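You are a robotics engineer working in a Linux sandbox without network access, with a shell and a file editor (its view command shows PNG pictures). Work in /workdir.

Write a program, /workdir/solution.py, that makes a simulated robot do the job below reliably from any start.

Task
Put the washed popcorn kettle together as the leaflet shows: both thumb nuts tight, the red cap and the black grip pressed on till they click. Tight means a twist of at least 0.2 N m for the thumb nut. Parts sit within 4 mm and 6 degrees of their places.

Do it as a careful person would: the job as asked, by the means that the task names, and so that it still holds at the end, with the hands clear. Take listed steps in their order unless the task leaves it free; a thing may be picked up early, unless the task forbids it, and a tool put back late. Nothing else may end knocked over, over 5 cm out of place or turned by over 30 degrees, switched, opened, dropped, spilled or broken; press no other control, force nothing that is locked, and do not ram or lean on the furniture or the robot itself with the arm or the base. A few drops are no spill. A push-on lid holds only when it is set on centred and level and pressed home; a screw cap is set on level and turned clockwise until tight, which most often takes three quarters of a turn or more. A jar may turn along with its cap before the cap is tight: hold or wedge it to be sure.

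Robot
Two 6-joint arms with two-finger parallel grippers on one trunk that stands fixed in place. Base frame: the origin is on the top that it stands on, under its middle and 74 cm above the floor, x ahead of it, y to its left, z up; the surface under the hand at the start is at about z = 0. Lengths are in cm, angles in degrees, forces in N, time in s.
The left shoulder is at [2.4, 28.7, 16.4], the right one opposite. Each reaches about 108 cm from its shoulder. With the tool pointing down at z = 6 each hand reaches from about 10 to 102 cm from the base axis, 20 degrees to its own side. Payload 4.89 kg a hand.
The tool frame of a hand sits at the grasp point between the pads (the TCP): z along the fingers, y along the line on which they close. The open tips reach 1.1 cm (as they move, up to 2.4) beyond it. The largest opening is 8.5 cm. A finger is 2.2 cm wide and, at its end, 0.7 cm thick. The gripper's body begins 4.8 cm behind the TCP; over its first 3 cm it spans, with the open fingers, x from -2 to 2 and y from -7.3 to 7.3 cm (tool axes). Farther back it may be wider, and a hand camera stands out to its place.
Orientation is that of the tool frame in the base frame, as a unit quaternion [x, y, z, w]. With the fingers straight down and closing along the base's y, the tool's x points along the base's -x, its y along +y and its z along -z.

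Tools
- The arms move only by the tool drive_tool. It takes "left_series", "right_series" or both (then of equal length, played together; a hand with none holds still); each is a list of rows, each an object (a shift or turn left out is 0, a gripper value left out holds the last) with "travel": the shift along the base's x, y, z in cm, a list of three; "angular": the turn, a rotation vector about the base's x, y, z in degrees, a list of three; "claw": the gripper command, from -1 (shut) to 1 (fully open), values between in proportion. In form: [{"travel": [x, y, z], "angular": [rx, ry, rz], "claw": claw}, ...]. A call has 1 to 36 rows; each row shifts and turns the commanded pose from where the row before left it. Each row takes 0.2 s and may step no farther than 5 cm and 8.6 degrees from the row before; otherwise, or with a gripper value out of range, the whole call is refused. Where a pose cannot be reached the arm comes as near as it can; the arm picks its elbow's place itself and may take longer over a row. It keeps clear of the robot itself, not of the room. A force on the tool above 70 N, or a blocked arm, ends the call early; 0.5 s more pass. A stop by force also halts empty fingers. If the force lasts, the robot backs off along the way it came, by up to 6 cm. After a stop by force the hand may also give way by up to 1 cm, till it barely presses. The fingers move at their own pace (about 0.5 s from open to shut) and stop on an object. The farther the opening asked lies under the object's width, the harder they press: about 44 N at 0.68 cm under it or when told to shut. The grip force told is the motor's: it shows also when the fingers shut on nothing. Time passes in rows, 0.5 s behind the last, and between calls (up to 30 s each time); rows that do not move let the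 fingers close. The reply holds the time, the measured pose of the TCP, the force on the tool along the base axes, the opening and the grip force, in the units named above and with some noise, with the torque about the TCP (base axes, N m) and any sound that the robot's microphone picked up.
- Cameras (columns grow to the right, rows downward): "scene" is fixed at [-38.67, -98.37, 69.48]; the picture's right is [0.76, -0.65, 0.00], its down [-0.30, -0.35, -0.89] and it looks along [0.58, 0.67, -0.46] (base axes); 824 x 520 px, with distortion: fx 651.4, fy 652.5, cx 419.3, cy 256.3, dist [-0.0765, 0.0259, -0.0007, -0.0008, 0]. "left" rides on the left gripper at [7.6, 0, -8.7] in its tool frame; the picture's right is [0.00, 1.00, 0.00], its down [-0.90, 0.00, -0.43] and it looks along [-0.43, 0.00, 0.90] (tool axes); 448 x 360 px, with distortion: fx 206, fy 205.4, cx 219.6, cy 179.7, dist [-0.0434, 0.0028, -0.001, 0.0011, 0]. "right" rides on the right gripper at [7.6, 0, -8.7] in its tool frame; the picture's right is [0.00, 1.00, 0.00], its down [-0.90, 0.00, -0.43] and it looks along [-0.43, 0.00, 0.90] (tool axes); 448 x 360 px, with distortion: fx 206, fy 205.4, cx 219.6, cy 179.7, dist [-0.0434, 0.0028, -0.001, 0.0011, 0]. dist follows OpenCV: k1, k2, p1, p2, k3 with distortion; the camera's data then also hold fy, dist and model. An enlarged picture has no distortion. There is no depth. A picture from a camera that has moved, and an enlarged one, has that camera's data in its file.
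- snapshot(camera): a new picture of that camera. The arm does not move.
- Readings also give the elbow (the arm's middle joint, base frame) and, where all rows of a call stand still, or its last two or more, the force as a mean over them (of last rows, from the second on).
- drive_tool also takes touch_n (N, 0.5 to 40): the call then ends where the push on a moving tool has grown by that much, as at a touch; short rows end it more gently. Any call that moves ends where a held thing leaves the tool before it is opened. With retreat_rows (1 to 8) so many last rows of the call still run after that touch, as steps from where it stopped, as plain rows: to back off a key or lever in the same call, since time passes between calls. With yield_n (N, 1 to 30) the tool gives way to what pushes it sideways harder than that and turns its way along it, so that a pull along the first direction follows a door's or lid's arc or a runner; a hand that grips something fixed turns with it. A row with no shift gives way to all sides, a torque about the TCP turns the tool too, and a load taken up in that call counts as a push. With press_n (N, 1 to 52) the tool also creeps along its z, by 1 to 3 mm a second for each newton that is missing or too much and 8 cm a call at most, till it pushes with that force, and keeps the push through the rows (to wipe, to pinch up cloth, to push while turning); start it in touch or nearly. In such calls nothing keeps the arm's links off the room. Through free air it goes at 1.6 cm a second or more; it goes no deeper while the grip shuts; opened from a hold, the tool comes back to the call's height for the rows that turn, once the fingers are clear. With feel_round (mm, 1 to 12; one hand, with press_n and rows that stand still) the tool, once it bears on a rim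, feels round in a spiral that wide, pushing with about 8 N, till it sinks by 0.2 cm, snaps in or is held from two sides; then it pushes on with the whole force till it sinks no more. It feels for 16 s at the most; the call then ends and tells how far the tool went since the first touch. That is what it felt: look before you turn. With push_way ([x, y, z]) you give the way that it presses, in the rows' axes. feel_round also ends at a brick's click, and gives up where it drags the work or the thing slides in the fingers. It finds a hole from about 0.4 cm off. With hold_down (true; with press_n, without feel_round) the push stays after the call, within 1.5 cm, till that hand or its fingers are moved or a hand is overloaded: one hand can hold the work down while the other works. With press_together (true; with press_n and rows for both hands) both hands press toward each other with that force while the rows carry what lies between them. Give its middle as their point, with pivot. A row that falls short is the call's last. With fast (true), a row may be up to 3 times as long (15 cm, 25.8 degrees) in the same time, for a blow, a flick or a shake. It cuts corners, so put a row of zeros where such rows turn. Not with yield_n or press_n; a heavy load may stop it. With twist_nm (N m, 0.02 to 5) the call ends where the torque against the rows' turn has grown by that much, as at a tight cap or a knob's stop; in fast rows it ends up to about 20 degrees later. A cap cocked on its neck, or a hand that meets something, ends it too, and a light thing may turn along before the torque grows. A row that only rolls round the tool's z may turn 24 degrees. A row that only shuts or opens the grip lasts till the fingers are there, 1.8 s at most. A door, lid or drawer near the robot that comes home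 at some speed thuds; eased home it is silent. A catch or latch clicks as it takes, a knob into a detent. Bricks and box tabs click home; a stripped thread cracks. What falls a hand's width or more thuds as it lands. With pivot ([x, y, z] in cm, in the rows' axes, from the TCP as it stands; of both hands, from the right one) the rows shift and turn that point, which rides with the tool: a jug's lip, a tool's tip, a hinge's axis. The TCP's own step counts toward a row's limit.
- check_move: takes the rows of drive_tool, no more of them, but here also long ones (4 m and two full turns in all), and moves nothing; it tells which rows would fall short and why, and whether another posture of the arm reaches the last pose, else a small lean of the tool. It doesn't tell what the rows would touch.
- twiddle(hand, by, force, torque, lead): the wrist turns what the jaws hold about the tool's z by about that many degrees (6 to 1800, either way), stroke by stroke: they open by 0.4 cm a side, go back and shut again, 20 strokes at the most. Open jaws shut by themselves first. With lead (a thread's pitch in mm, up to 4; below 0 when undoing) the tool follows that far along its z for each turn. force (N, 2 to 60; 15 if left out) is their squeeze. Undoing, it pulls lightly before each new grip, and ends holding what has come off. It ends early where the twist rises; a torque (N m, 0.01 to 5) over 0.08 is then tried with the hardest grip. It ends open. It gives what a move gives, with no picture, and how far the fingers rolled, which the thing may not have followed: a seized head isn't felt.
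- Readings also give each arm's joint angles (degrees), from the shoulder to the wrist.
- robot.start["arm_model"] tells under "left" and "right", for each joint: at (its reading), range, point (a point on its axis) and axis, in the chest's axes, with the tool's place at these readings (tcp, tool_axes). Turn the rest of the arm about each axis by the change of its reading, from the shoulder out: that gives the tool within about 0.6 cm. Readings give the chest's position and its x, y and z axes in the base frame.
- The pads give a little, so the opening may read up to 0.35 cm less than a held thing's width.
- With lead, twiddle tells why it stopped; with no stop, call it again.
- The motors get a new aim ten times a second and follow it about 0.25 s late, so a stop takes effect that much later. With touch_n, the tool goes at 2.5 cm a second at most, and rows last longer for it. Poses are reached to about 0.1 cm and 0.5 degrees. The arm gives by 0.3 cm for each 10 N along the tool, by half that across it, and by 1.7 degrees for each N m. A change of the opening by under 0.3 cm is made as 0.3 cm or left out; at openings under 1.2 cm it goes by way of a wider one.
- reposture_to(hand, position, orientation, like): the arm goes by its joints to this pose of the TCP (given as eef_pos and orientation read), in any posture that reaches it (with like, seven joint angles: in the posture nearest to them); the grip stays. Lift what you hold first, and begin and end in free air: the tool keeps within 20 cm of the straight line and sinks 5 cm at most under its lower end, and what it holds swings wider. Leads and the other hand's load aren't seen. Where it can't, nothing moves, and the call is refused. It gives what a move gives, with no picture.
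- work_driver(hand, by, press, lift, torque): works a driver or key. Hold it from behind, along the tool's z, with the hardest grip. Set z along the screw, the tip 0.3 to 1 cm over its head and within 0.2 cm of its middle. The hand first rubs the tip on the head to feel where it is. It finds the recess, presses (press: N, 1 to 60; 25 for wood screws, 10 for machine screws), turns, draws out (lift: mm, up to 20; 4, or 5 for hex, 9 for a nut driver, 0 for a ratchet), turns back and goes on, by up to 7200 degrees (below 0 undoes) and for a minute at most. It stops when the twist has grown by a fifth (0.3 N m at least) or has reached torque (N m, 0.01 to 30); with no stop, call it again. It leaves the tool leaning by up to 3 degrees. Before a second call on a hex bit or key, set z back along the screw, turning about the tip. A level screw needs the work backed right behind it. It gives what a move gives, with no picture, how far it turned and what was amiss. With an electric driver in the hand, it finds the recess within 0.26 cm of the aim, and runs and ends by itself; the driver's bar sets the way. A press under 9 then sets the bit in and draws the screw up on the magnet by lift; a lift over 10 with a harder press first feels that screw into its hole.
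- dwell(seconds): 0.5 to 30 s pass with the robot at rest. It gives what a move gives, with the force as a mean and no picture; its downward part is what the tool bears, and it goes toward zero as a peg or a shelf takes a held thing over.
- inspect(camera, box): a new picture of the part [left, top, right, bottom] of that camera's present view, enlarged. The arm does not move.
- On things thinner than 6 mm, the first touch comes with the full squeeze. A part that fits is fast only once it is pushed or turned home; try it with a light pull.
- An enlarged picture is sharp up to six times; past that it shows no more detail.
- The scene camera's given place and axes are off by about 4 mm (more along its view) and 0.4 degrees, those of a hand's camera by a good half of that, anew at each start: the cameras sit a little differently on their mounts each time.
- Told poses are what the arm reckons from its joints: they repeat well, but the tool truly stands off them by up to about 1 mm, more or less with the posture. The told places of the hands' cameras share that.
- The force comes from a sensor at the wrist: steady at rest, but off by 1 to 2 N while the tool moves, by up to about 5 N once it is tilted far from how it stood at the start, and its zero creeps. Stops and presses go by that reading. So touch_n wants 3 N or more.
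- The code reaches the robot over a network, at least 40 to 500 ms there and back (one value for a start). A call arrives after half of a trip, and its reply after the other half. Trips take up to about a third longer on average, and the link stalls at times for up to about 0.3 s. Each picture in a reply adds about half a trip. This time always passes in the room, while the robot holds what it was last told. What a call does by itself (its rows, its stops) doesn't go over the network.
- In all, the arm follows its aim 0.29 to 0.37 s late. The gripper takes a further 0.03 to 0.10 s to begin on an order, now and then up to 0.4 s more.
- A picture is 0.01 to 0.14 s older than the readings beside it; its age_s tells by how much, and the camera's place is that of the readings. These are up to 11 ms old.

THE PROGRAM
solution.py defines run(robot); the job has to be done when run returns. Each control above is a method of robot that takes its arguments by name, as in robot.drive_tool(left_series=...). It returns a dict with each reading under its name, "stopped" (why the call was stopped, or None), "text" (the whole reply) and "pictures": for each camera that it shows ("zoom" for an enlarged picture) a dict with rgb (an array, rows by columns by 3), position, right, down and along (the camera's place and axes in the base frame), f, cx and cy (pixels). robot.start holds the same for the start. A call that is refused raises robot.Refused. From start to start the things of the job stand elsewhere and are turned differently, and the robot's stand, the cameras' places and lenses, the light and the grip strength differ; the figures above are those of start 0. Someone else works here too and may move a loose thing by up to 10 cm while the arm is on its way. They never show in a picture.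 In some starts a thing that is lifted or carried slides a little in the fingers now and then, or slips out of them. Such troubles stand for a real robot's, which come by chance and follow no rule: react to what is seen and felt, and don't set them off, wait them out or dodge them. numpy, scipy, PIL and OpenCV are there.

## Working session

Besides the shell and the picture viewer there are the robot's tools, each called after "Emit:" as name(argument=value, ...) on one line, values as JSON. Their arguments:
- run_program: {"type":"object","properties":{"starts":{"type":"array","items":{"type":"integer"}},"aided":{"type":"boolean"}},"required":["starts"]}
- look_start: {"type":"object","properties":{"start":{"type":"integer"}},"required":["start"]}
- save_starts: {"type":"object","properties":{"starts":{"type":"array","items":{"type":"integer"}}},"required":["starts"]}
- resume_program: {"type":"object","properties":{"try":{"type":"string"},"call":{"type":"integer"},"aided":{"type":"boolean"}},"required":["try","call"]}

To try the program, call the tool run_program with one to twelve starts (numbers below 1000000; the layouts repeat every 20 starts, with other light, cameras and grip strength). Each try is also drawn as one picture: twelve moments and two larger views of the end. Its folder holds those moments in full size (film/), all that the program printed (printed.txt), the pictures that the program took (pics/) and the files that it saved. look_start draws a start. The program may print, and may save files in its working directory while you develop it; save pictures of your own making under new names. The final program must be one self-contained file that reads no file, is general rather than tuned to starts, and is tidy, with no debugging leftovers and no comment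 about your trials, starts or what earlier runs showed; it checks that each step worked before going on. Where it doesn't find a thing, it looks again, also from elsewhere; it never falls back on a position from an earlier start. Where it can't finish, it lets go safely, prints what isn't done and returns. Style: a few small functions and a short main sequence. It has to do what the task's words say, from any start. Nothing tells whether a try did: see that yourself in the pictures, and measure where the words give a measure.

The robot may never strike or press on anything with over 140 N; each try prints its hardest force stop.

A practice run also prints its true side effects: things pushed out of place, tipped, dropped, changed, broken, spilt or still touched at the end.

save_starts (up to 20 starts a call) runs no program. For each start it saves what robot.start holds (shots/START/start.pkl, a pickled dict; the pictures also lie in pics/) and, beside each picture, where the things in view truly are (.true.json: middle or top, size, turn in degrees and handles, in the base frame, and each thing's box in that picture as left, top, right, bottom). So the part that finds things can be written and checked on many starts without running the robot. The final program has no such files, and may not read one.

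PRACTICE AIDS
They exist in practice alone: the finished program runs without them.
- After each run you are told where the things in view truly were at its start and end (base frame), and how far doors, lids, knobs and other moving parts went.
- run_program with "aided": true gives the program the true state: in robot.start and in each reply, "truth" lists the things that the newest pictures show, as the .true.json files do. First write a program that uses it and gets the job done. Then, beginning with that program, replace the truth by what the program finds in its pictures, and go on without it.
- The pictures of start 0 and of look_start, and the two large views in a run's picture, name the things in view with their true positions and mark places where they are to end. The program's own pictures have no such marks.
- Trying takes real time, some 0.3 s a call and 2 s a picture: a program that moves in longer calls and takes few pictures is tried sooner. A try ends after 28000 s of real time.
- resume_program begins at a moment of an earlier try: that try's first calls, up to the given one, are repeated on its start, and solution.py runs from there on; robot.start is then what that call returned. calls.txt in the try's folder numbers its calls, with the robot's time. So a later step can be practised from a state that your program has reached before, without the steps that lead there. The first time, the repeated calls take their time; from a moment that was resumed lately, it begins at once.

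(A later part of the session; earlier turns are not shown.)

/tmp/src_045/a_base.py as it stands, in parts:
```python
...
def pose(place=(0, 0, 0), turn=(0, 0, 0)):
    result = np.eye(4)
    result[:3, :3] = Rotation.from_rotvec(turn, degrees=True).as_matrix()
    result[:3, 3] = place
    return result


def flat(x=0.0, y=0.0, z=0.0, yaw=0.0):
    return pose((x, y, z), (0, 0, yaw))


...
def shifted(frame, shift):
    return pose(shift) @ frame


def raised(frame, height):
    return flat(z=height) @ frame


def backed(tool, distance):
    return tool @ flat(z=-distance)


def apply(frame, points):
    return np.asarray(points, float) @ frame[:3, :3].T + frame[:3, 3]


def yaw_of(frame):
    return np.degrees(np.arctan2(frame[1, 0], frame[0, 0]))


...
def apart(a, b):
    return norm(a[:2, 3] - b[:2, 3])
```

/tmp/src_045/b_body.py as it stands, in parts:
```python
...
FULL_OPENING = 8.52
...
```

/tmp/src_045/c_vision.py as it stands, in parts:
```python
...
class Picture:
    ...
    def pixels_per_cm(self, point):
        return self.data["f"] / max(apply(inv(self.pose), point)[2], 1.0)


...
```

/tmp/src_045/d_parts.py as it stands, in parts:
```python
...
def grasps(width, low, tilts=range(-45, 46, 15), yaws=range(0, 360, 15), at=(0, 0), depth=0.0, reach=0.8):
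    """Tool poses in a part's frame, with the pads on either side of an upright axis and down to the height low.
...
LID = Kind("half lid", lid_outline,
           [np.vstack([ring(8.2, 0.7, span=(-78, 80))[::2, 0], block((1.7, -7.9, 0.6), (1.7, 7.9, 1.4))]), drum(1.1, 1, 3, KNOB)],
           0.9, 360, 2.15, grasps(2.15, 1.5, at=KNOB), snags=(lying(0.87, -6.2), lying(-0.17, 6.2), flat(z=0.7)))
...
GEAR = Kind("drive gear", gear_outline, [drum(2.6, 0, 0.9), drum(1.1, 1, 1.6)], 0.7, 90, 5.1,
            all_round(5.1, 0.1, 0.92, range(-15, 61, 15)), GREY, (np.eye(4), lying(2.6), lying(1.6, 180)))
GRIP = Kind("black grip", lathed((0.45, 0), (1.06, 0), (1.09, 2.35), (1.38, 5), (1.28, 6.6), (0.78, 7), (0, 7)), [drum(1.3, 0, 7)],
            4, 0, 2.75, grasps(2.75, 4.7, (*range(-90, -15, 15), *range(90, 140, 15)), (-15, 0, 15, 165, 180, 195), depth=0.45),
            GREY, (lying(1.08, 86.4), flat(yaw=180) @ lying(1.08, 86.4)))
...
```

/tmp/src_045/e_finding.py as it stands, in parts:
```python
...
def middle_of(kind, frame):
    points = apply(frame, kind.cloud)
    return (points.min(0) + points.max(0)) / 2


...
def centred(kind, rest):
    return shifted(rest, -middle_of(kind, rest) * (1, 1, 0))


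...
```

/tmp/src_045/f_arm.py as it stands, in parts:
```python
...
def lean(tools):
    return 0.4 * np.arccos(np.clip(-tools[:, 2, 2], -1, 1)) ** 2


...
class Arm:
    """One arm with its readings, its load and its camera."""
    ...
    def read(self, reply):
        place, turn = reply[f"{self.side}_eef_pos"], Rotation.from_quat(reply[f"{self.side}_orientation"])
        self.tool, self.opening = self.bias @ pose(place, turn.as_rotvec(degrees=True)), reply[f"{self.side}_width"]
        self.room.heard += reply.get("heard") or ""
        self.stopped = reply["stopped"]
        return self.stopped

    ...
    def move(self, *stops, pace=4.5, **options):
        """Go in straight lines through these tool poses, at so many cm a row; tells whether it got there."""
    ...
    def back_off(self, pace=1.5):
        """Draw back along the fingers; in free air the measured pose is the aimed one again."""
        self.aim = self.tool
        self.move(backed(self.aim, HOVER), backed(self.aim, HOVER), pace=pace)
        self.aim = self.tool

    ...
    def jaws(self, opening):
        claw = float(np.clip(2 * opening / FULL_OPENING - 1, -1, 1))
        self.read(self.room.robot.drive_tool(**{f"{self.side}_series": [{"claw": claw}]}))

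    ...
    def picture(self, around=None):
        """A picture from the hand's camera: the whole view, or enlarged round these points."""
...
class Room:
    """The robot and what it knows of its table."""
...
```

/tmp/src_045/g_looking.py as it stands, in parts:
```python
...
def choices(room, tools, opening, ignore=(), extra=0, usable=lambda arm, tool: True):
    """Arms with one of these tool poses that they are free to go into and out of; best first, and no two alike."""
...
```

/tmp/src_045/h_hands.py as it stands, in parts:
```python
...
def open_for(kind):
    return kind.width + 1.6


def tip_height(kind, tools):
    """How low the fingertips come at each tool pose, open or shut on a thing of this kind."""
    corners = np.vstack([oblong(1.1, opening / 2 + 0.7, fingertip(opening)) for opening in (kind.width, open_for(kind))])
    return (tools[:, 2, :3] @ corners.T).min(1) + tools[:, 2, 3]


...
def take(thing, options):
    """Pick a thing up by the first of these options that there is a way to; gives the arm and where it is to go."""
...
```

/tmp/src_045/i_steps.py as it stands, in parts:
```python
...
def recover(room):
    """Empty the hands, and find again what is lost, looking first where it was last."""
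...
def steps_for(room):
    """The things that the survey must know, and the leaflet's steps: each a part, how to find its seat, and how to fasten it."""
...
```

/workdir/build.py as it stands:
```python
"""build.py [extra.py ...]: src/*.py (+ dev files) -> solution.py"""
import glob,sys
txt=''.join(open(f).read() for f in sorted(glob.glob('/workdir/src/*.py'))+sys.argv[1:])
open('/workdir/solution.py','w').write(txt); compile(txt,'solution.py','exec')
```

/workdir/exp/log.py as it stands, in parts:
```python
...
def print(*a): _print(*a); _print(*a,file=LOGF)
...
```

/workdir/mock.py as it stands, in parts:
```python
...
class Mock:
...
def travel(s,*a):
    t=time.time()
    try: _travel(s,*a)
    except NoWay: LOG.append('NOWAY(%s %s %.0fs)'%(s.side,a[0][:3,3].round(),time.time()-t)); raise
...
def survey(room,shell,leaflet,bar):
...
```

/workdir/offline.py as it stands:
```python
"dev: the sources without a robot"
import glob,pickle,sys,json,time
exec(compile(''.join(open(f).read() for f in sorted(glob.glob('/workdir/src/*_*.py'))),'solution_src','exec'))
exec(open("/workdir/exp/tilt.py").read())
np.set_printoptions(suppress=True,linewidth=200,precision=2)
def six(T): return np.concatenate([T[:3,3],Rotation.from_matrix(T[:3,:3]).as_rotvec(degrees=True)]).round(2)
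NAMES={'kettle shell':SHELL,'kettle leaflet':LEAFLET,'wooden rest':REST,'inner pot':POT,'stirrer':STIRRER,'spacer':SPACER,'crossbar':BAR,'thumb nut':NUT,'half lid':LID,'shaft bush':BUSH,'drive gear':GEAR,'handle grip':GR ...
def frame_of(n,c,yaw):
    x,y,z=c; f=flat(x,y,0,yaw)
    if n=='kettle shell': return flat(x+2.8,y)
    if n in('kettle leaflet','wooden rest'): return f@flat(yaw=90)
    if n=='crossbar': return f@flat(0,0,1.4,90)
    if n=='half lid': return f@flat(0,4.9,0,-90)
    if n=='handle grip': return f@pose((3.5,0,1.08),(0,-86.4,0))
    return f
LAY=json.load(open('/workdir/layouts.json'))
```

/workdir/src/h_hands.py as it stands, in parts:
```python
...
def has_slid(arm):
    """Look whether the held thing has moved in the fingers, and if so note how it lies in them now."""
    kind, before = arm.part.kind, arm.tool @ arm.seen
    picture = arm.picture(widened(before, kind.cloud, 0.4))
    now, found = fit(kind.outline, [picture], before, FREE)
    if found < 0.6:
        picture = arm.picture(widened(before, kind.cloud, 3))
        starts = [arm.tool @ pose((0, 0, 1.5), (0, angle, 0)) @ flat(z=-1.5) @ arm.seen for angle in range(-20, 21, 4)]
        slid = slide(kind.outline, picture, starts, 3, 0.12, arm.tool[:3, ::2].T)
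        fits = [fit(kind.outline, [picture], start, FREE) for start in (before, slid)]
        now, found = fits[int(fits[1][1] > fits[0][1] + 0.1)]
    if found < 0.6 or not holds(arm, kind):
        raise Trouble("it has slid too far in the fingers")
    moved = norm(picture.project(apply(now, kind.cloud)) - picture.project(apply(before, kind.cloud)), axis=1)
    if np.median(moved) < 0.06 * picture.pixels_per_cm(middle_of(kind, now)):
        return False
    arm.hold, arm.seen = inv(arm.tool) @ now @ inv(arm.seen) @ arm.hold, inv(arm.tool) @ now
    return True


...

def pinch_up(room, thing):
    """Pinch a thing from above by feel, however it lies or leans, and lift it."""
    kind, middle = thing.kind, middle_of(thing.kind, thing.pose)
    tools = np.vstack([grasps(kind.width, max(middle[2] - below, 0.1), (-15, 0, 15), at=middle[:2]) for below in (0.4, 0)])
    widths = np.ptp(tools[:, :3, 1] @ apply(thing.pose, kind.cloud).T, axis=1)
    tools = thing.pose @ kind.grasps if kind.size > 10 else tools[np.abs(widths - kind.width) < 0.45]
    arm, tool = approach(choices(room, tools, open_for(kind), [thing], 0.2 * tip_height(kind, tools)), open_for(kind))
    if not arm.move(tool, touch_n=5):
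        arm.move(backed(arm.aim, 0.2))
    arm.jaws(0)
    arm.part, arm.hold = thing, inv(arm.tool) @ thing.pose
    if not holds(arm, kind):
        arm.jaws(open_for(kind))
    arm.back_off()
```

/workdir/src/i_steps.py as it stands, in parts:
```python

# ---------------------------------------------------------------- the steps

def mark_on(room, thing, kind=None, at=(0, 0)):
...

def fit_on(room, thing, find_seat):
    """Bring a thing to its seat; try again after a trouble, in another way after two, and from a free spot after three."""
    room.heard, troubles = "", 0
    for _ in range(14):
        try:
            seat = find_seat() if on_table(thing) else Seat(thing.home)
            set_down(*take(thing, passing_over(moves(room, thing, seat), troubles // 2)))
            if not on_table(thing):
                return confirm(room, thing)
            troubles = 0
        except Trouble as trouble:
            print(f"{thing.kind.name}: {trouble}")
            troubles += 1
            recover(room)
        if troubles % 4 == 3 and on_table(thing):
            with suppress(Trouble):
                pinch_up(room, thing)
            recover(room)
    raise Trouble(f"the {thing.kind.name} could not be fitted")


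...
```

```bash
cd /workdir && python3 - <<'E'
import glob,numpy as np
for f in sorted(glob.glob('/workdir/runs/0[234]*/log.txt')):
    L=open(f).read().split('\n'); cur=''
    for i,l in enumerate(L):
        if '=====' in l: cur=l.split('=====')[1].split('[')[0].strip()
        if '  firm' in l and 'free' in L[i-1]:
            v=np.array(L[i-1].split('[')[1].split(']')[0].split(),float)
            if np.hypot(*v[:2])>.12:
                th=next((x.split('thread')[1] for x in L[i:i+30] if 'thread' in x),'')
                print(f.split('/')[-2],cur,L[i-1].split('free')[1][:5],v[:2],v[3:5],'|',th)
E
cat > mock4.py <<'E'
"dev: parts lying against obstacles"
exec(open('/workdir/mock.py').read().split("if __name__")[0])
from multiprocessing import Pool
import collections
def sight(room,thing): return True
def find(*a): pass
Arm.travel=lambda s,g,*a:s.move(g)
class Got(Exception): pass
def approach(options,opening):
    o=next(iter(options),None)
    raise Got(o)
def can(f,room,thing):
    try: f(room,thing)
    except Got as g: return g.args[0] is not None
    except Trouble: return False
def one(n):
    global LAYOUT,LOG
    rng=np.random.default_rng(n); out=[]
    LAYOUT=LAY[str(n%20)]; LOG=[]; room=Room(Mock()); marks,steps=steps_for(room); survey(room,*marks)
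    room.things[-1].pose=flat(*marks[2].pose[:2,3],0,yaw_of(marks[2].pose)); rest_=room.things[-1]
    for a in room.arms: a.travel(a.park)
    for thing,find_seat,_ in steps:
        seat=find_seat(); k=thing.kind; start=thing.pose
        if len(k.rests)>1 or k is LID:
          for what in ('shell','shell','rest')+(('shell',)*3 if k is GRIP else ()):
            if what=='rest' and start[1,3]>0: continue
            ob=marks[0] if what=='shell' else rest_; tree=cKDTree(apply(ob.pose,ob.kind.cloud))
            a=np.arctan2(*(start-ob.pose)[1::-1,3])+rng.normal(0,.7) if what=='shell' else rng.uniform(1.5,4.7)
            body=flat(yaw=rng.uniform(0,360))@centred(k,k.rests[rng.integers(len(k.rests)) if k is not GEAR else rng.choice([0,2])]); gap=rng.uniform(.25,.8)
            for r in np.arange(22,0,-.1):
                thing.pose=shifted(body,ob.pose[:3,3]+r*np.array([np.cos(a),np.sin(a),0]))
                if tree.query(apply(thing.pose,k.cloud))[0].min()<gap: break
            tools=thing.pose@k.grasps; tools=tools[(tip_height(k,tools)>.05)&(lean(tools)<.6)]
            g=next(choices(room,tools,open_for(k),[thing]),None) is not None
            out.append((k.name,what,g,can(pinch_up,room,thing),can(push_clear,room,thing) if 'push_clear' in globals() else False))
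        thing.pose=seat.place
    return out
with Pool(4) as p: R=sum(p.map(one,range(20)),[])
for key in sorted({r[:2] for r in R}):
    X=np.array([r[2:] for r in R if r[:2]==key]); print(key,len(X),'grasp/pinch/push',X.mean(0),'grasp|pinch %.2f any %.2f'%(X[:,:2].any(1).mean(),X.any(1).mean()))
E
time OMP_NUM_THREADS=1 python3 mock4.py
```

```text
033_start128 black grip  0.96 [0.22 0.06] [ 0.54 -0.93] |  2.13 hop [0. 0. 0.]
033_start135 black grip  0.98 [ 0.15 -0.05] [-0.49 -1.05] |  2.13 hop [0. 0. 0.]
033_start139 stirrer  0.79 [ 0.13 -0.  ] [-0.48 -0.74] |  7.9 hop [0. 0. 0.]
033_start139 black grip  0.92 [-0.18 -0.01] [0.14 1.63] |  2.13 hop [0. 0. 0.]
033_start141 thumb nut  1.00 [0.01 0.13] [ 0.33 -0.2 ] |  0.64 hop None
033_start141 thumb nut  0.99 [ 0.25 -0.02] [-0.16 -0.25] |  0.64 hop [0.18 0.1  0.  ]
033_start141 black grip  1.00 [0.2 0.1] [ 0.5  -1.63] |  2.13 hop [0. 0. 0.]
034_start143 black grip  0.80 [ 0.14 -0.05] [-0.59 -1.04] |  2.13 hop [0. 0. 0.]
034_start144 black grip  0.93 [ 0.19 -0.1 ] [-0.46 -1.7 ] |  2.13 hop [0. 0. 0.]
034_start145 black grip  0.94 [-0.1   0.07] [1.09 1.81] |  2.13 hop [0. 0. 0.]
034_start150 black grip  0.95 [-0.16 -0.04] [-0.08  1.67] |  2.13 hop [0. 0. 0.]
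038_start149 black grip  0.95 [0.15 0.08] [ 0.84 -1.86] |  2.13 hop None
038_start153 black grip  0.86 [ 0.35 -0.15] [-1.12 -1.91] |  2.13 hop None
038_start153 black grip  0.84 [ 0.38 -0.13] [-1.23 -2.89] |  2.13 hop None
038_start153 black grip  0.74 [ 0.19 -0.02] [-0.18  0.06] |  2.13 hop None
038_start154 black grip  0.90 [0.23 0.12] [ 0.68 -1.62] |  2.13 hop None
038_start154 black grip  0.89 [0.27 0.11] [ 0.69 -1.75] |  2.13 hop None
038_start154 black grip  0.62 [0.25 0.1 ] [ 0.7  -2.17] |  2.13 hop None
039_start149 thumb nut  0.79 [0.07 0.14] [ 0.85 -1.69] |  0.64 hop None
039_start149 thumb nut  0.83 [0.04 0.16] [ 0.84 -1.71] |  0.64 hop [ 0.06 -0.1   0.  ]
039_start150 black grip  0.97 [-0.1  -0.07] [-0.7   1.12] |  2.13 hop [0. 0. 0.]
('black grip', 'shell') 100 grasp/pinch/push [0.6  0.28 0.  ] grasp|pinch 0.62 any 0.62
('crossbar', 'rest') 20 grasp/pinch/push [1. 1. 0.] grasp|pinch 1.00 any 1.00
('crossbar', 'shell') 40 grasp/pinch/push [0.85 0.85 0.  ] grasp|pinch 0.85 any 0.85
('drive gear', 'shell') 40 grasp/pinch/push [0.97 0.68 0.  ] grasp|pinch 0.97 any 0.97
('half lid', 'shell') 80 grasp/pinch/push [0.97 0.97 0.  ] grasp|pinch 0.97 any 0.97
('red cap', 'rest') 20 grasp/pinch/push [0.85 1.   0.  ] grasp|pinch 1.00 any 1.00
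('red cap', 'shell') 40 grasp/pinch/push [0.68 0.25 0.  ] grasp|pinch 0.70 any 0.70
('shaft bush', 'rest') 20 grasp/pinch/push [0.7 1.  0. ] grasp|pinch 1.00 any 1.00
('shaft bush', 'shell') 40 grasp/pinch/push [0.5  0.33 0.  ] grasp|pinch 0.65 any 0.65
('spacer', 'rest') 39 grasp/pinch/push [0.15 0.21 0.  ] grasp|pinch 0.21 any 0.21
('spacer', 'shell') 80 grasp/pinch/push [0.44 0.35 0.  ] grasp|pinch 0.55 any 0.55
('thumb nut', 'rest') 40 grasp/pinch/push [0.95 1.   0.  ] grasp|pinch 1.00 any 1.00
('thumb nut', 'shell') 80 grasp/pinch/push [0.49 0.4  0.  ] grasp|pinch 0.60 any 0.60
real	2m3.361s
user	3m56.111s
sys	0m7.524s
```

```bash
cd /workdir && cat > /tmp/rep.py <<'E'
import glob
def rep(old,new):
    hits=[f for f in glob.glob('/workdir/src/*.py') if old in open(f).read()]
    assert len(hits)==1,(old,hits)
    t=open(hits[0]).read(); assert t.count(old)==1
    open(hits[0],'w').write(t.replace(old,new))
E
python3 - <<'E'
exec(open('/tmp/rep.py').read())
rep('''    if np.median(moved) < 0.06 * picture.pixels_per_cm(middle_of(kind, now)):
''','''    if np.median(moved) < 0.06 * picture.pixels_per_cm(middle_of(kind, now)) and (apart(now, before) < 0.14 or found < 0.78):
''')
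rep('''0.1), (-15, 0, 15), at=middle[:2])''','''0.1), at=middle[:2])''')
rep('''Pinch a thing from above by feel''','''Pinch a thing by feel''')
rep('''# ---------------------------------------------------------------- the steps
''','''def draw_out(room, thing):
    """Nip a thing with slanted fingers, by its ends if it is long, and draw it along the table from what it lies against."""
    kind, middle, opening = thing.kind, middle_of(thing.kind, thing.pose), min(thing.kind.size + 1.6, FULL_OPENING)
    tools = np.vstack([grasps(opening - 1.6, 0.15, (-45, -30, 30, 45, 60), at=middle[:2], reach=reach) for reach in (0.5, 0)])
    tools = tools[np.abs(widths_for(tools, thing) - (opening - 1.5)) < 0.9]
    arm, tool = approach(choices(room, tools, opening, [thing]), opening)
    if not arm.move(tool, touch_n=5):
        arm.move(backed(arm.aim, 0.2))
    arm.jaws(opening - 2.8)
    arm.move(raised(arm.aim, 0.3), shifted(arm.aim, (*-8 * tool[:2, 2], 0.3)), pace=0.5, touch_n=8)
    thing.pose, thing.home = None, arm.tool
    arm.jaws(opening)
    arm.back_off()


# ---------------------------------------------------------------- the steps
''')
rep('''    widths = np.ptp(tools[:, :3, 1] @ apply(thing.pose, kind.cloud).T, axis=1)
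    tools = thing.pose @ kind.grasps if kind.size > 10 else tools[np.abs(widths - kind.width) < 0.45]
''','''    tools = thing.pose @ kind.grasps if kind.size > 10 else tools[np.abs(widths_for(tools, thing) - kind.width) < 0.45]
''')
rep('''def pinch_up(room, thing):''','''def widths_for(tools, thing):
    """How wide a thing is between the fingers, at each tool pose."""
    return np.ptp(tools[:, :3, 1] @ apply(thing.pose, thing.kind.cloud).T, axis=1)


def pinch_up(room, thing):''')
rep('''            with suppress(Trouble):
                pinch_up(room, thing)
            recover(room)
''','''            dislodge(room, thing)
''')
rep('''def fit_on(room, thing, find_seat):''','''def dislodge(room, thing):
    """Get a thing away from a spot where it is hard to take."""
    before = thing.pose
    for means in (pinch_up, draw_out):
        with suppress(Trouble):
            means(room, thing)
        recover(room)
        if apart(thing.pose, before) > 2:
            return


def fit_on(room, thing, find_seat):''')
E
python3 build.py; sed -i 's/push_clear/draw_out/g' mock4.py; time OMP_NUM_THREADS=1 python3 mock4.py
```

```text
('black grip', 'shell') 100 grasp/pinch/push [0.6  0.45 0.97] grasp|pinch 0.66 any 0.99
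('crossbar', 'rest') 20 grasp/pinch/push [1.   1.   0.55] grasp|pinch 1.00 any 1.00
('crossbar', 'shell') 40 grasp/pinch/push [0.85 0.85 0.25] grasp|pinch 0.85 any 0.85
('drive gear', 'shell') 40 grasp/pinch/push [0.97 0.97 0.97] grasp|pinch 0.97 any 0.97
('half lid', 'shell') 80 grasp/pinch/push [0.97 0.97 0.47] grasp|pinch 0.97 any 0.97
('red cap', 'rest') 20 grasp/pinch/push [0.85 1.   1.  ] grasp|pinch 1.00 any 1.00
('red cap', 'shell') 40 grasp/pinch/push [0.68 0.57 0.85] grasp|pinch 0.72 any 0.85
('shaft bush', 'rest') 20 grasp/pinch/push [0.7  1.   0.95] grasp|pinch 1.00 any 1.00
('shaft bush', 'shell') 40 grasp/pinch/push [0.5  0.6  0.88] grasp|pinch 0.72 any 0.90
('spacer', 'rest') 39 grasp/pinch/push [0.15 0.31 0.21] grasp|pinch 0.31 any 0.31
('spacer', 'shell') 80 grasp/pinch/push [0.44 0.61 0.82] grasp|pinch 0.70 any 0.86
('thumb nut', 'rest') 40 grasp/pinch/push [0.95 1.   1.  ] grasp|pinch 1.00 any 1.00
('thumb nut', 'shell') 80 grasp/pinch/push [0.49 0.64 0.88] grasp|pinch 0.69 any 0.91
real	4m22.579s
user	8m23.301s
sys	0m15.046s
```

```bash
cd /workdir && ls && wc -l src/*.py solution.py && md5sum solution.py /tmp/solution_045.py && cat exp/r169b.py && diff -r /tmp/src_045 src
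```

```text
build.py
dev.py
devr.py
devs.py
devv.py
ed.py
exp
kin.py
layouts.json
lib0.py
mklay.py
mock.py
mock2.py
mock3.py
mock4.py
mont.py
offline.py
pics
runs
shots
solution.py
src
src_old
start0
sumr.sh
    87 src/a_base.py
    83 src/b_body.py
   201 src/c_vision.py
   186 src/d_parts.py
   105 src/e_finding.py
   227 src/f_arm.py
   162 src/g_looking.py
   274 src/h_hands.py
   177 src/i_steps.py
  1502 solution.py
  3004 total
b67d28f5a0b8f94de8dad77c19a752ee  solution.py
5c67761f10b26c67cf1755acf7704035  /tmp/solution_045.py
BIAS,LMOUNT,RMOUNT,K=map(np.array,[[[0.9999971863775757, 0.002372179785074776, 0.0, -0.0008950461568915102], [-0.002372179785074776, 0.9999971863775757, 0.0, 0.08476971088960017], [0.0, 0.0, 1.0000000000000004, -0.0031784292916394964], [0.0, 0.0, 0.0, 1.0]], [[0.9999981740818913, -0.0011554433975467433, 0.001525677246462494, -0.2649141698818287], [0.0011519090877535898, 0.9999966741360721, 0.002308554779972903, 0.2040553221895962], [-0.001529316200050669, -0.0023068054346892094, 0.999554416752601, 0.06239393548688099], [0.0, 0.0, 0.0, 1.0]], [[0.9999944743059069, 0.0016682661401753178, -0.0028747799444763587, 0.175776050057475], [-0.0016654314838962852, 0.9999981247879751, 0.000988466969665795, 0.008298084408167483], [0.0028736660986859136, -0.0009808477545565747, 0.9979100478626608, -0.084908048707522], [0.0, 0.0, 0.0, 1.0]], [[0.9999976553151741, 0.002165493974697446, 0.0, 34.97857262236886], [-0.002165493974697446, 0.9999976553151741, 0.0, 3.0197013065695884], [0.0, 0.0, 0.9999999999999999, -0.0022943247393622307], [0.0, 0.0, 0.0, 1.0]]])
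def _run(robot):
    robot.start=dict(robot.start,pictures={a:robot.snapshot(camera=a)['pictures'][a] for a in ('left','right')})
    robot.start.update({k:v for k,v in robot.dwell(seconds=0.5).items() if k!='pictures'})
    room=Room(robot); (shell,leaflet,bar),steps=steps_for(room); room.wall=65.5
    r,l=room.arms; l.mount,r.mount,l.bias=LMOUNT,RMOUNT,BIAS; l.tool=l.aim=BIAS@l.tool
    shell.pose=K; leaflet.pose=flat(63.9,-24); room.things.append(Thing(REST,flat(42.7,-27.2,0,1)))
    P=[flat(z=2.2),flat(z=2.5),flat(0,10.4,9),flat(0,-10.4,9),flat(z=10.6),flat(0,10.4,11.1),flat(0,-10.4,11.1),flat(z=9.7),flat(z=9.7,yaw=180)]
    P=[K@p for p in P]+[flat(47.3,-37.9),flat(39.9,42.6),flat(41.2,53.5,0,-123)@centred(GRIP,GRIP.rests[0]),flat(29.9,-45.5)]
    for (t,_,_),p in zip(steps,P): t.pose=t.home=p
    lid,find_seat,_=steps[8]; lid.home=flat(35.9,25.8,0,181)
    try: confirm(room,lid); print('PASSED THE BAD LID')
    except Trouble as e: print('confirm:',e)
    for i in range(11):
        lid,find_seat,_=steps[8-i%2]
        if i: lid.home=flat(30+RANDOM.uniform(-5,5),27,0,RANDOM.uniform(0,360))@flat(-4.9)
        fit_on(room,lid,find_seat); print(i,[(u['centre'],u['yaw'],u['tilt']) for u in robot.truth if u['name']=='half lid'])
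    stand_clear(room)
diff -r /tmp/src_045/h_hands.py src/h_hands.py
155c155
<     if np.median(moved) < 0.06 * picture.pixels_per_cm(middle_of(kind, now)):
---
>     if np.median(moved) < 0.06 * picture.pixels_per_cm(middle_of(kind, now)) and (apart(now, before) < 0.14 or found < 0.78):
256a257,261
> def widths_for(tools, thing):
>     """How wide a thing is between the fingers, at each tool pose."""
>     return np.ptp(tools[:, :3, 1] @ apply(thing.pose, thing.kind.cloud).T, axis=1)
> 
> 
258c263
<     """Pinch a thing from above by feel, however it lies or leans, and lift it."""
---
>     """Pinch a thing by feel, however it lies or leans, and lift it."""
260,262c265,266
<     tools = np.vstack([grasps(kind.width, max(middle[2] - below, 0.1), (-15, 0, 15), at=middle[:2]) for below in (0.4, 0)])
<     widths = np.ptp(tools[:, :3, 1] @ apply(thing.pose, kind.cloud).T, axis=1)
<     tools = thing.pose @ kind.grasps if kind.size > 10 else tools[np.abs(widths - kind.width) < 0.45]
---
>     tools = np.vstack([grasps(kind.width, max(middle[2] - below, 0.1), at=middle[:2]) for below in (0.4, 0)])
>     tools = thing.pose @ kind.grasps if kind.size > 10 else tools[np.abs(widths_for(tools, thing) - kind.width) < 0.45]
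diff -r /tmp/src_045/i_steps.py src/i_steps.py
2a3,17
> def draw_out(room, thing):
>     """Nip a thing with slanted fingers, by its ends if it is long, and draw it along the table from what it lies against."""
>     kind, middle, opening = thing.kind, middle_of(thing.kind, thing.pose), min(thing.kind.size + 1.6, FULL_OPENING)
>     tools = np.vstack([grasps(opening - 1.6, 0.15, (-45, -30, 30, 45, 60), at=middle[:2], reach=reach) for reach in (0.5, 0)])
>     tools = tools[np.abs(widths_for(tools, thing) - (opening - 1.5)) < 0.9]
>     arm, tool = approach(choices(room, tools, opening, [thing]), opening)
>     if not arm.move(tool, touch_n=5):
>         arm.move(backed(arm.aim, 0.2))
>     arm.jaws(opening - 2.8)
>     arm.move(raised(arm.aim, 0.3), shifted(arm.aim, (*-8 * tool[:2, 2], 0.3)), pace=0.5, touch_n=8)
>     thing.pose, thing.home = None, arm.tool
>     arm.jaws(opening)
>     arm.back_off()
> 
> 
43a59,69
> def dislodge(room, thing):
>     """Get a thing away from a spot where it is hard to take."""
>     before = thing.pose
>     for means in (pinch_up, draw_out):
>         with suppress(Trouble):
>             means(room, thing)
>         recover(room)
>         if apart(thing.pose, before) > 2:
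>             return
> 
> 
59,61c85
<             with suppress(Trouble):
<                 pinch_up(room, thing)
<             recover(room)
---
>             dislodge(room, thing)
```

```bash
cd /workdir && cat src/a_base.py src/f_arm.py
```

```text
"""Puts the popcorn kettle together in the leaflet's order.

The hands' cameras find each thing by its colour and fit its outline to enlarged pictures. Each part is then taken,
checked in the fingers, lowered onto its seat by feel and checked there. The nuts are turned till the twist rises;
the grip and the cap are pressed till they click. The steps and the main sequence are at the end of the file.
"""
from contextlib import suppress
from dataclasses import dataclass
from itertools import chain, islice, product, tee

import cv2
import numpy as np
from numpy.linalg import inv, norm
from scipy.sparse.csgraph import dijkstra
from scipy.spatial import cKDTree
from scipy.spatial.transform import Rotation

UP = np.array([0.0, 0.0, 1.0])
SIX_WAYS = np.vstack([np.eye(3), -np.eye(3)])
STILL = (np.zeros(3), np.zeros(3))
RANDOM = np.random.default_rng()


class Trouble(Exception):
    """A step did not work out."""


class NoWay(Trouble):
    """An arm can't get somewhere; it has not moved."""


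# ---------------------------------------------------------------- poses (4 x 4, cm and degrees)

def pose(place=(0, 0, 0), turn=(0, 0, 0)):
    result = np.eye(4)
    result[:3, :3] = Rotation.from_rotvec(turn, degrees=True).as_matrix()
    result[:3, 3] = place
    return result


def flat(x=0.0, y=0.0, z=0.0, yaw=0.0):
    return pose((x, y, z), (0, 0, yaw))


def pointing(place, yaw=0.0, tilt=0.0):
    """A tool pose with the fingers down; a positive tilt raises the camera's side of the hand."""
    return flat(*place, yaw) @ pose(turn=(0, 180 + tilt, 0))


def shifted(frame, shift):
    return pose(shift) @ frame


def raised(frame, height):
    return flat(z=height) @ frame


def backed(tool, distance):
    return tool @ flat(z=-distance)


def apply(frame, points):
    return np.asarray(points, float) @ frame[:3, :3].T + frame[:3, 3]


def yaw_of(frame):
    return np.degrees(np.arctan2(frame[1, 0], frame[0, 0]))


def wrap(angle, period=360):
    return (angle + period / 2) % period - period / 2


def step_between(a, b):
    """The shift and the turn, along the base's axes, that take pose a to pose b."""
    return b[:3, 3] - a[:3, 3], Rotation.from_matrix(b[:3, :3] @ a[:3, :3].T).as_rotvec(degrees=True)


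def stepped(frame, shift, turn):
    """The pose after a shift and a turn about its own origin, both along the base's axes."""
    return pose(frame[:3, 3] + shift, turn) @ pose(-frame[:3, 3]) @ frame


def apart(a, b):
    return norm(a[:2, 3] - b[:2, 3])




# ---------------------------------------------------------------- free space

class Space:
    """The free space of an arm at some opening, with a load (points in the tool's frame) and its partner at some pose."""

    def __init__(self, arm, opening, partner_tool, ignore=(), load=()):
        self.arm, room, partner = arm, arm.room, arm.partner
        things = [thing for thing in room.things if thing.pose is not None and thing is not arm.part and thing not in ignore]
        self.obstacles = cKDTree(np.vstack([STAND] + [apply(thing.pose, thing.kind.cloud) for thing in things]))
        self.partner = np.concatenate(partner.balls(partner.joints([partner_tool]), hand_balls(FULL_OPENING)), 1)
        self.hand = np.vstack([hand_balls(opening), *[(*point, 0.1, 3.5) for point in load]])

    def gaps(self, joints):
        """For each posture the free space round each ball of the arm, and how much of it each ball should have."""
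        upper, fore, wrist, hand = self.arm.balls(joints, self.hand)
        balls = np.concatenate([upper[:, 6:], fore, wrist, hand], 1)
        x, y, z, radius = balls.transpose(2, 0, 1)
        nearest = self.obstacles.query(balls[..., :3], distance_upper_bound=10)[0]
        free = np.min([nearest, z + 0.4, self.arm.room.wall - y, np.maximum(TABLE[1][0] - x, z - 25)], 0) - radius
        outer, own = wrist.shape[1] + len(self.hand), len(self.hand)
        need = np.concatenate([np.full(free.shape[1] - own, 2.5), self.hand[:, 4]])
        upper[:, :2, 3] -= 1.5      # the robot keeps its distance from itself, but less from an arm's own foot
        inner = gap_between(balls, self.partner)
        inner[:, -outer:] = np.minimum(inner[:, -outer:], gap_between(balls[:, -outer:], upper))
        inner[:, -own:] = np.minimum(inner[:, -own:], gap_between(hand, fore) + 1.5)
        return np.minimum(free, need + (inner - 5.2) * np.where(inner > 5.2, 1, need / 4)), need


def strain(arm, stages, opening, ignore=()):
    """For each of a set of tool poses, given at several stages: a cost of crowding and awkwardness; inf if it won't do."""
    joints = np.array([arm.joints(tools) for tools in stages])
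    space, cost = Space(arm, opening, arm.partner.park, ignore), np.full(joints.shape[1], np.inf)
    fine = in_range(joints, 5).all(0)
    crowding = np.max([1 - np.divide(*space.gaps(stage[fine])).min(1) for stage in joints], 0).clip(0)
    off_middle = np.abs(joints[0, fine] - JOINT_RANGE.mean(0)) / np.ptp(JOINT_RANGE, axis=0) * 2
    cost[fine] = np.where(crowding < 0.85, crowding, np.inf) + 0.1 * (off_middle ** 4).sum(1) + 0.004 * np.abs(joints[0, fine, 0])
    return cost + lean(stages[0])


def lean(tools):
    return 0.4 * np.arccos(np.clip(-tools[:, 2, 2], -1, 1)) ** 2


def leg(a, b):
    """Postures on the straight line from a to b, close enough together to be checked."""
    return np.linspace(a, b, int(np.abs((b - a) / JOINT_STEP).max()) + 2)


def ways(arm, goal, caution):
    """Ways to the goal as lists of tool poses, shortest first; only near their ends may they be as tight as those are."""
    cloud = arm.part.kind.cloud if arm.part else ()
    space = Space(arm, arm.opening, arm.partner.tool, load=apply(arm.hold, cloud[::len(cloud) // 50 + 1]) if arm.part else ())
    ends = np.array([arm.aim, goal])
    beside = [shifted(end, apply(flat(yaw=yaw), (by, 0, by))) for end in ends for yaw in range(0, 360, 60) for by in (5, 12)]
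    above = [lift(end, by) for end in ends for lift in (raised, backed) for by in (4, 8, 14, 22)]
    stops = arm.joints([*ends, arm.park, *above, *beside])
    if np.isnan(stops[0]).any() or not in_range(stops[1], 1):
        return
    at_ends, need = space.gaps(stops[:2])

    def is_free(joints):
        tools = arm.tools(joints)
        away = norm(tools[:, None, :3, 3] - ends[:, :3, 3], axis=2, keepdims=True)
        allowed = np.minimum((at_ends - 0.2 + 0.1 * caution * away).min(1), caution * np.maximum(need, 2))
        return (space.gaps(joints)[0] >= allowed).all(1) & (tools[:, 2, 3] > ends[:, 2, 3].min() - 4)

    stops = np.vstack([stops[:2], stops[2:][in_range(stops[2:], 4)]])
    mixes = np.einsum("ijk,ijl->ik", RANDOM.choice(stops, (400, 2)), RANDOM.dirichlet((0.5, 0.5), 400)[..., None])
    stops = np.vstack([stops, np.clip(mixes + RANDOM.normal(0, 9 * JOINT_STEP, (400, 6)), *(JOINT_RANGE + [[10], [-10]]))])
    stops = np.vstack([stops[:2], stops[2:][is_free(stops[2:])]])
    lengths, checked = norm((stops[:, None] - stops) / JOINT_STEP, axis=2) + 5, set()
    while len(checked) < 500:
        total, before = dijkstra(lengths, indices=1, return_predecessors=True)
        if np.isinf(total[0]):
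            return
        legs = [(0, before[0])]
        while legs[-1][1] != 1:
            legs.append((legs[-1][1], before[legs[-1][1]]))
        for i, j in sorted(set(legs) - checked):
            checked.add((i, j))
            if not is_free(leg(stops[i], stops[j])).all():
                lengths[i, j] = lengths[j, i] = np.inf
                break
        else:
            yield [*arm.tools(np.vstack([leg(stops[i], stops[j])[::-2][::-1] for i, j in legs])[:-1]), goal]
            lengths[tuple(np.transpose(legs)[::-1])] += 100


# ---------------------------------------------------------------- an arm

HOVER = 7.0                         # how far a hand stays back to look before it goes in
PARKS = {"right": pointing((38, -62, 46)), "left": pointing((42, 36, 46), -20)}


class Arm:
    """One arm with its readings, its load and its camera."""

    def __init__(self, room, side):
        self.room, self.side, self.park = room, side, PARKS[side]
        self.mirror = np.diag([1, -1 if side == "left" else 1, 1, 1])
        self.bias = np.eye(4)       # correction of the arm's told poses
        self.mount = np.eye(4)      # correction of its camera's place in the hand
        self.wood = np.zeros(2)     # the table's chroma in its last wide picture
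        self.part = None            # the thing in the hand
        self.hold = None            # its pose in the tool's frame
        self.seen = None            # the same, as the camera alone would have it
        self.read(room.robot.start)
        self.aim, self.lens = self.tool, room.robot.start["pictures"][side]
        self.lens_mount = inv(self.tool) @ told_pose(self.lens)

    @property
    def partner(self):
        return next(arm for arm in self.room.arms if arm is not self)

    @property
    def parked(self):
        return norm(step_between(self.tool, self.park)[0]) < 2

    def joints(self, tools):
        return joints_for(self.mirror @ np.array(tools) @ self.mirror)

    def tools(self, joints):
        return self.mirror @ linkage(joints)[0] @ self.mirror

    def balls(self, joints, hand):
        """Upper arm, forearm, wrist and hand as balls in the base frame."""
        tools, links = linkage(joints)
        tools = self.mirror @ tools @ self.mirror
        places = hand[:, :3] @ tools[:, :3, :3].transpose(0, 2, 1) + tools[:, None, :3, 3]
        return [link @ self.mirror for link in links] + [np.insert(places, 3, hand[:, 3], axis=2)]

    def read(self, reply):
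        place, turn = reply[f"{self.side}_eef_pos"], Rotation.from_quat(reply[f"{self.side}_orientation"])
        self.tool, self.opening = self.bias @ pose(place, turn.as_rotvec(degrees=True)), reply[f"{self.side}_width"]
        self.room.heard += reply.get("heard") or ""
        self.stopped = reply["stopped"]
        return self.stopped

    def series(self, steps):
        rows = [{"travel": list(map(float, shift)), "angular": list(map(float, turn))} for shift, turn in steps]
        return {f"{self.side}_series": rows}

    def drive(self, steps, **options):
        """Play rows, each a shift and a turn; tells why they were stopped, if they were."""
        return self.read(self.room.robot.drive_tool(**self.series(steps), **options))

    def move(self, *stops, pace=4.5, **options):
        """Go in straight lines through these tool poses, at so many cm a row; tells whether it got there."""
        steps = []
        for a, b in zip((self.aim,) + stops, stops):
            shift, turn = step_between(a, b)
            count = int(np.ceil(max(norm(shift) / pace, norm(turn) / 8.4, 0.01)))
            steps += [(shift / count, turn / count)] * count
        stopped = any(self.drive(steps[first:first + 36], **options) for first in range(0, len(steps), 36))
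        arrived = not stopped and norm(step_between(self.tool, stops[-1])[0]) < 1.5
        self.aim = stops[-1] if arrived else self.tool
        return arrived

    def settle(self, goal):
        """Go to a near pose and take out what the arm is still off by."""
        self.move(goal, goal, pace=1.5)
        for _ in range(3):
            shift, turn = step_between(self.tool, goal)
            if norm(shift) > 1 or (norm(shift) < 0.05 and norm(turn) < 0.6):
                break
            self.drive([(shift, turn * (0.6 < norm(turn) < 5)), STILL])

    def back_off(self, pace=1.5):
        """Draw back along the fingers; in free air the measured pose is the aimed one again."""
        self.aim = self.tool
        self.move(backed(self.aim, HOVER), backed(self.aim, HOVER), pace=pace)
        self.aim = self.tool

    def can_reach(self, *stops):
        rows = self.series(map(step_between, (self.aim,) + stops, stops))
        return "every row is in reach" in self.room.robot.check_move(**rows)["text"]

    def travel(self, goal, *then):
        """Go to the goal clear of everything, and only if the arm could go on from there through the further poses."""
        if goal is not self.park and not self.partner.parked:
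            self.partner.travel(self.partner.park)
        for way in chain(islice(ways(self, goal, 1), 3), islice(ways(self, goal, 0.5), 1)):
            if self.can_reach(*way[:-1:len(way) // 28 + 1], goal, *then):
                if not self.move(*way):
                    raise Trouble(f"the {self.side} arm did not get there: {self.stopped or 'it fell short'}")
                return
        raise NoWay(f"the {self.side} arm has no free way")

    def jaws(self, opening):
        claw = float(np.clip(2 * opening / FULL_OPENING - 1, -1, 1))
        self.read(self.room.robot.drive_tool(**{f"{self.side}_series": [{"claw": claw}]}))

    def in_view(self, points):
        """Where the camera has these points (pixels, without distortion) and how far off."""
        seen = apply(inv(self.tool @ self.lens_mount @ self.mount), points)
        return self.lens["f"] * seen[:, :2] / np.maximum(seen[:, 2:], 1) + (self.lens["cx"], self.lens["cy"]), seen[:, 2]

    def picture(self, around=None):
        """A picture from the hand's camera: the whole view, or enlarged round these points."""
        if around is None:
            data = self.room.robot.snapshot(camera=self.side)["pictures"][self.side]
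            self.wood = wood_in(data["rgb"])
        else:
            uv, size = self.in_view(around)[0], np.array(self.lens["rgb"].shape[1::-1])
            half = size / 2 * np.clip(1.1 * (np.ptp(uv, axis=0) / size).max(), 1 / 6, 1)
            middle = np.clip((uv.min(0) + uv.max(0)) / 2, half, size - half)
            box = [int(round(edge)) for edge in (*(middle - half), *(middle + half))]
            data = self.room.robot.inspect(camera=self.side, box=box)["pictures"]["zoom"]
        picture = Picture(data, self.bias @ told_pose(data) @ self.mount, self.wood)
        for corners in finger_blocks(self.opening):
            picture.hide(apply(self.tool, corners))
        return picture


class Room:
    """The robot and what it knows of its table."""

    def __init__(self, robot):
        self.robot, self.things, self.heard = robot, [], ""
        self.wall = 57.0            # as near as it can be to the left arm, till it is seen
        self.arms = [Arm(self, side) for side in ("right", "left")]

    def expect(self, *kinds):
        self.things += [Thing(kind) for kind in kinds]
        return self.things[-len(kinds):]
```

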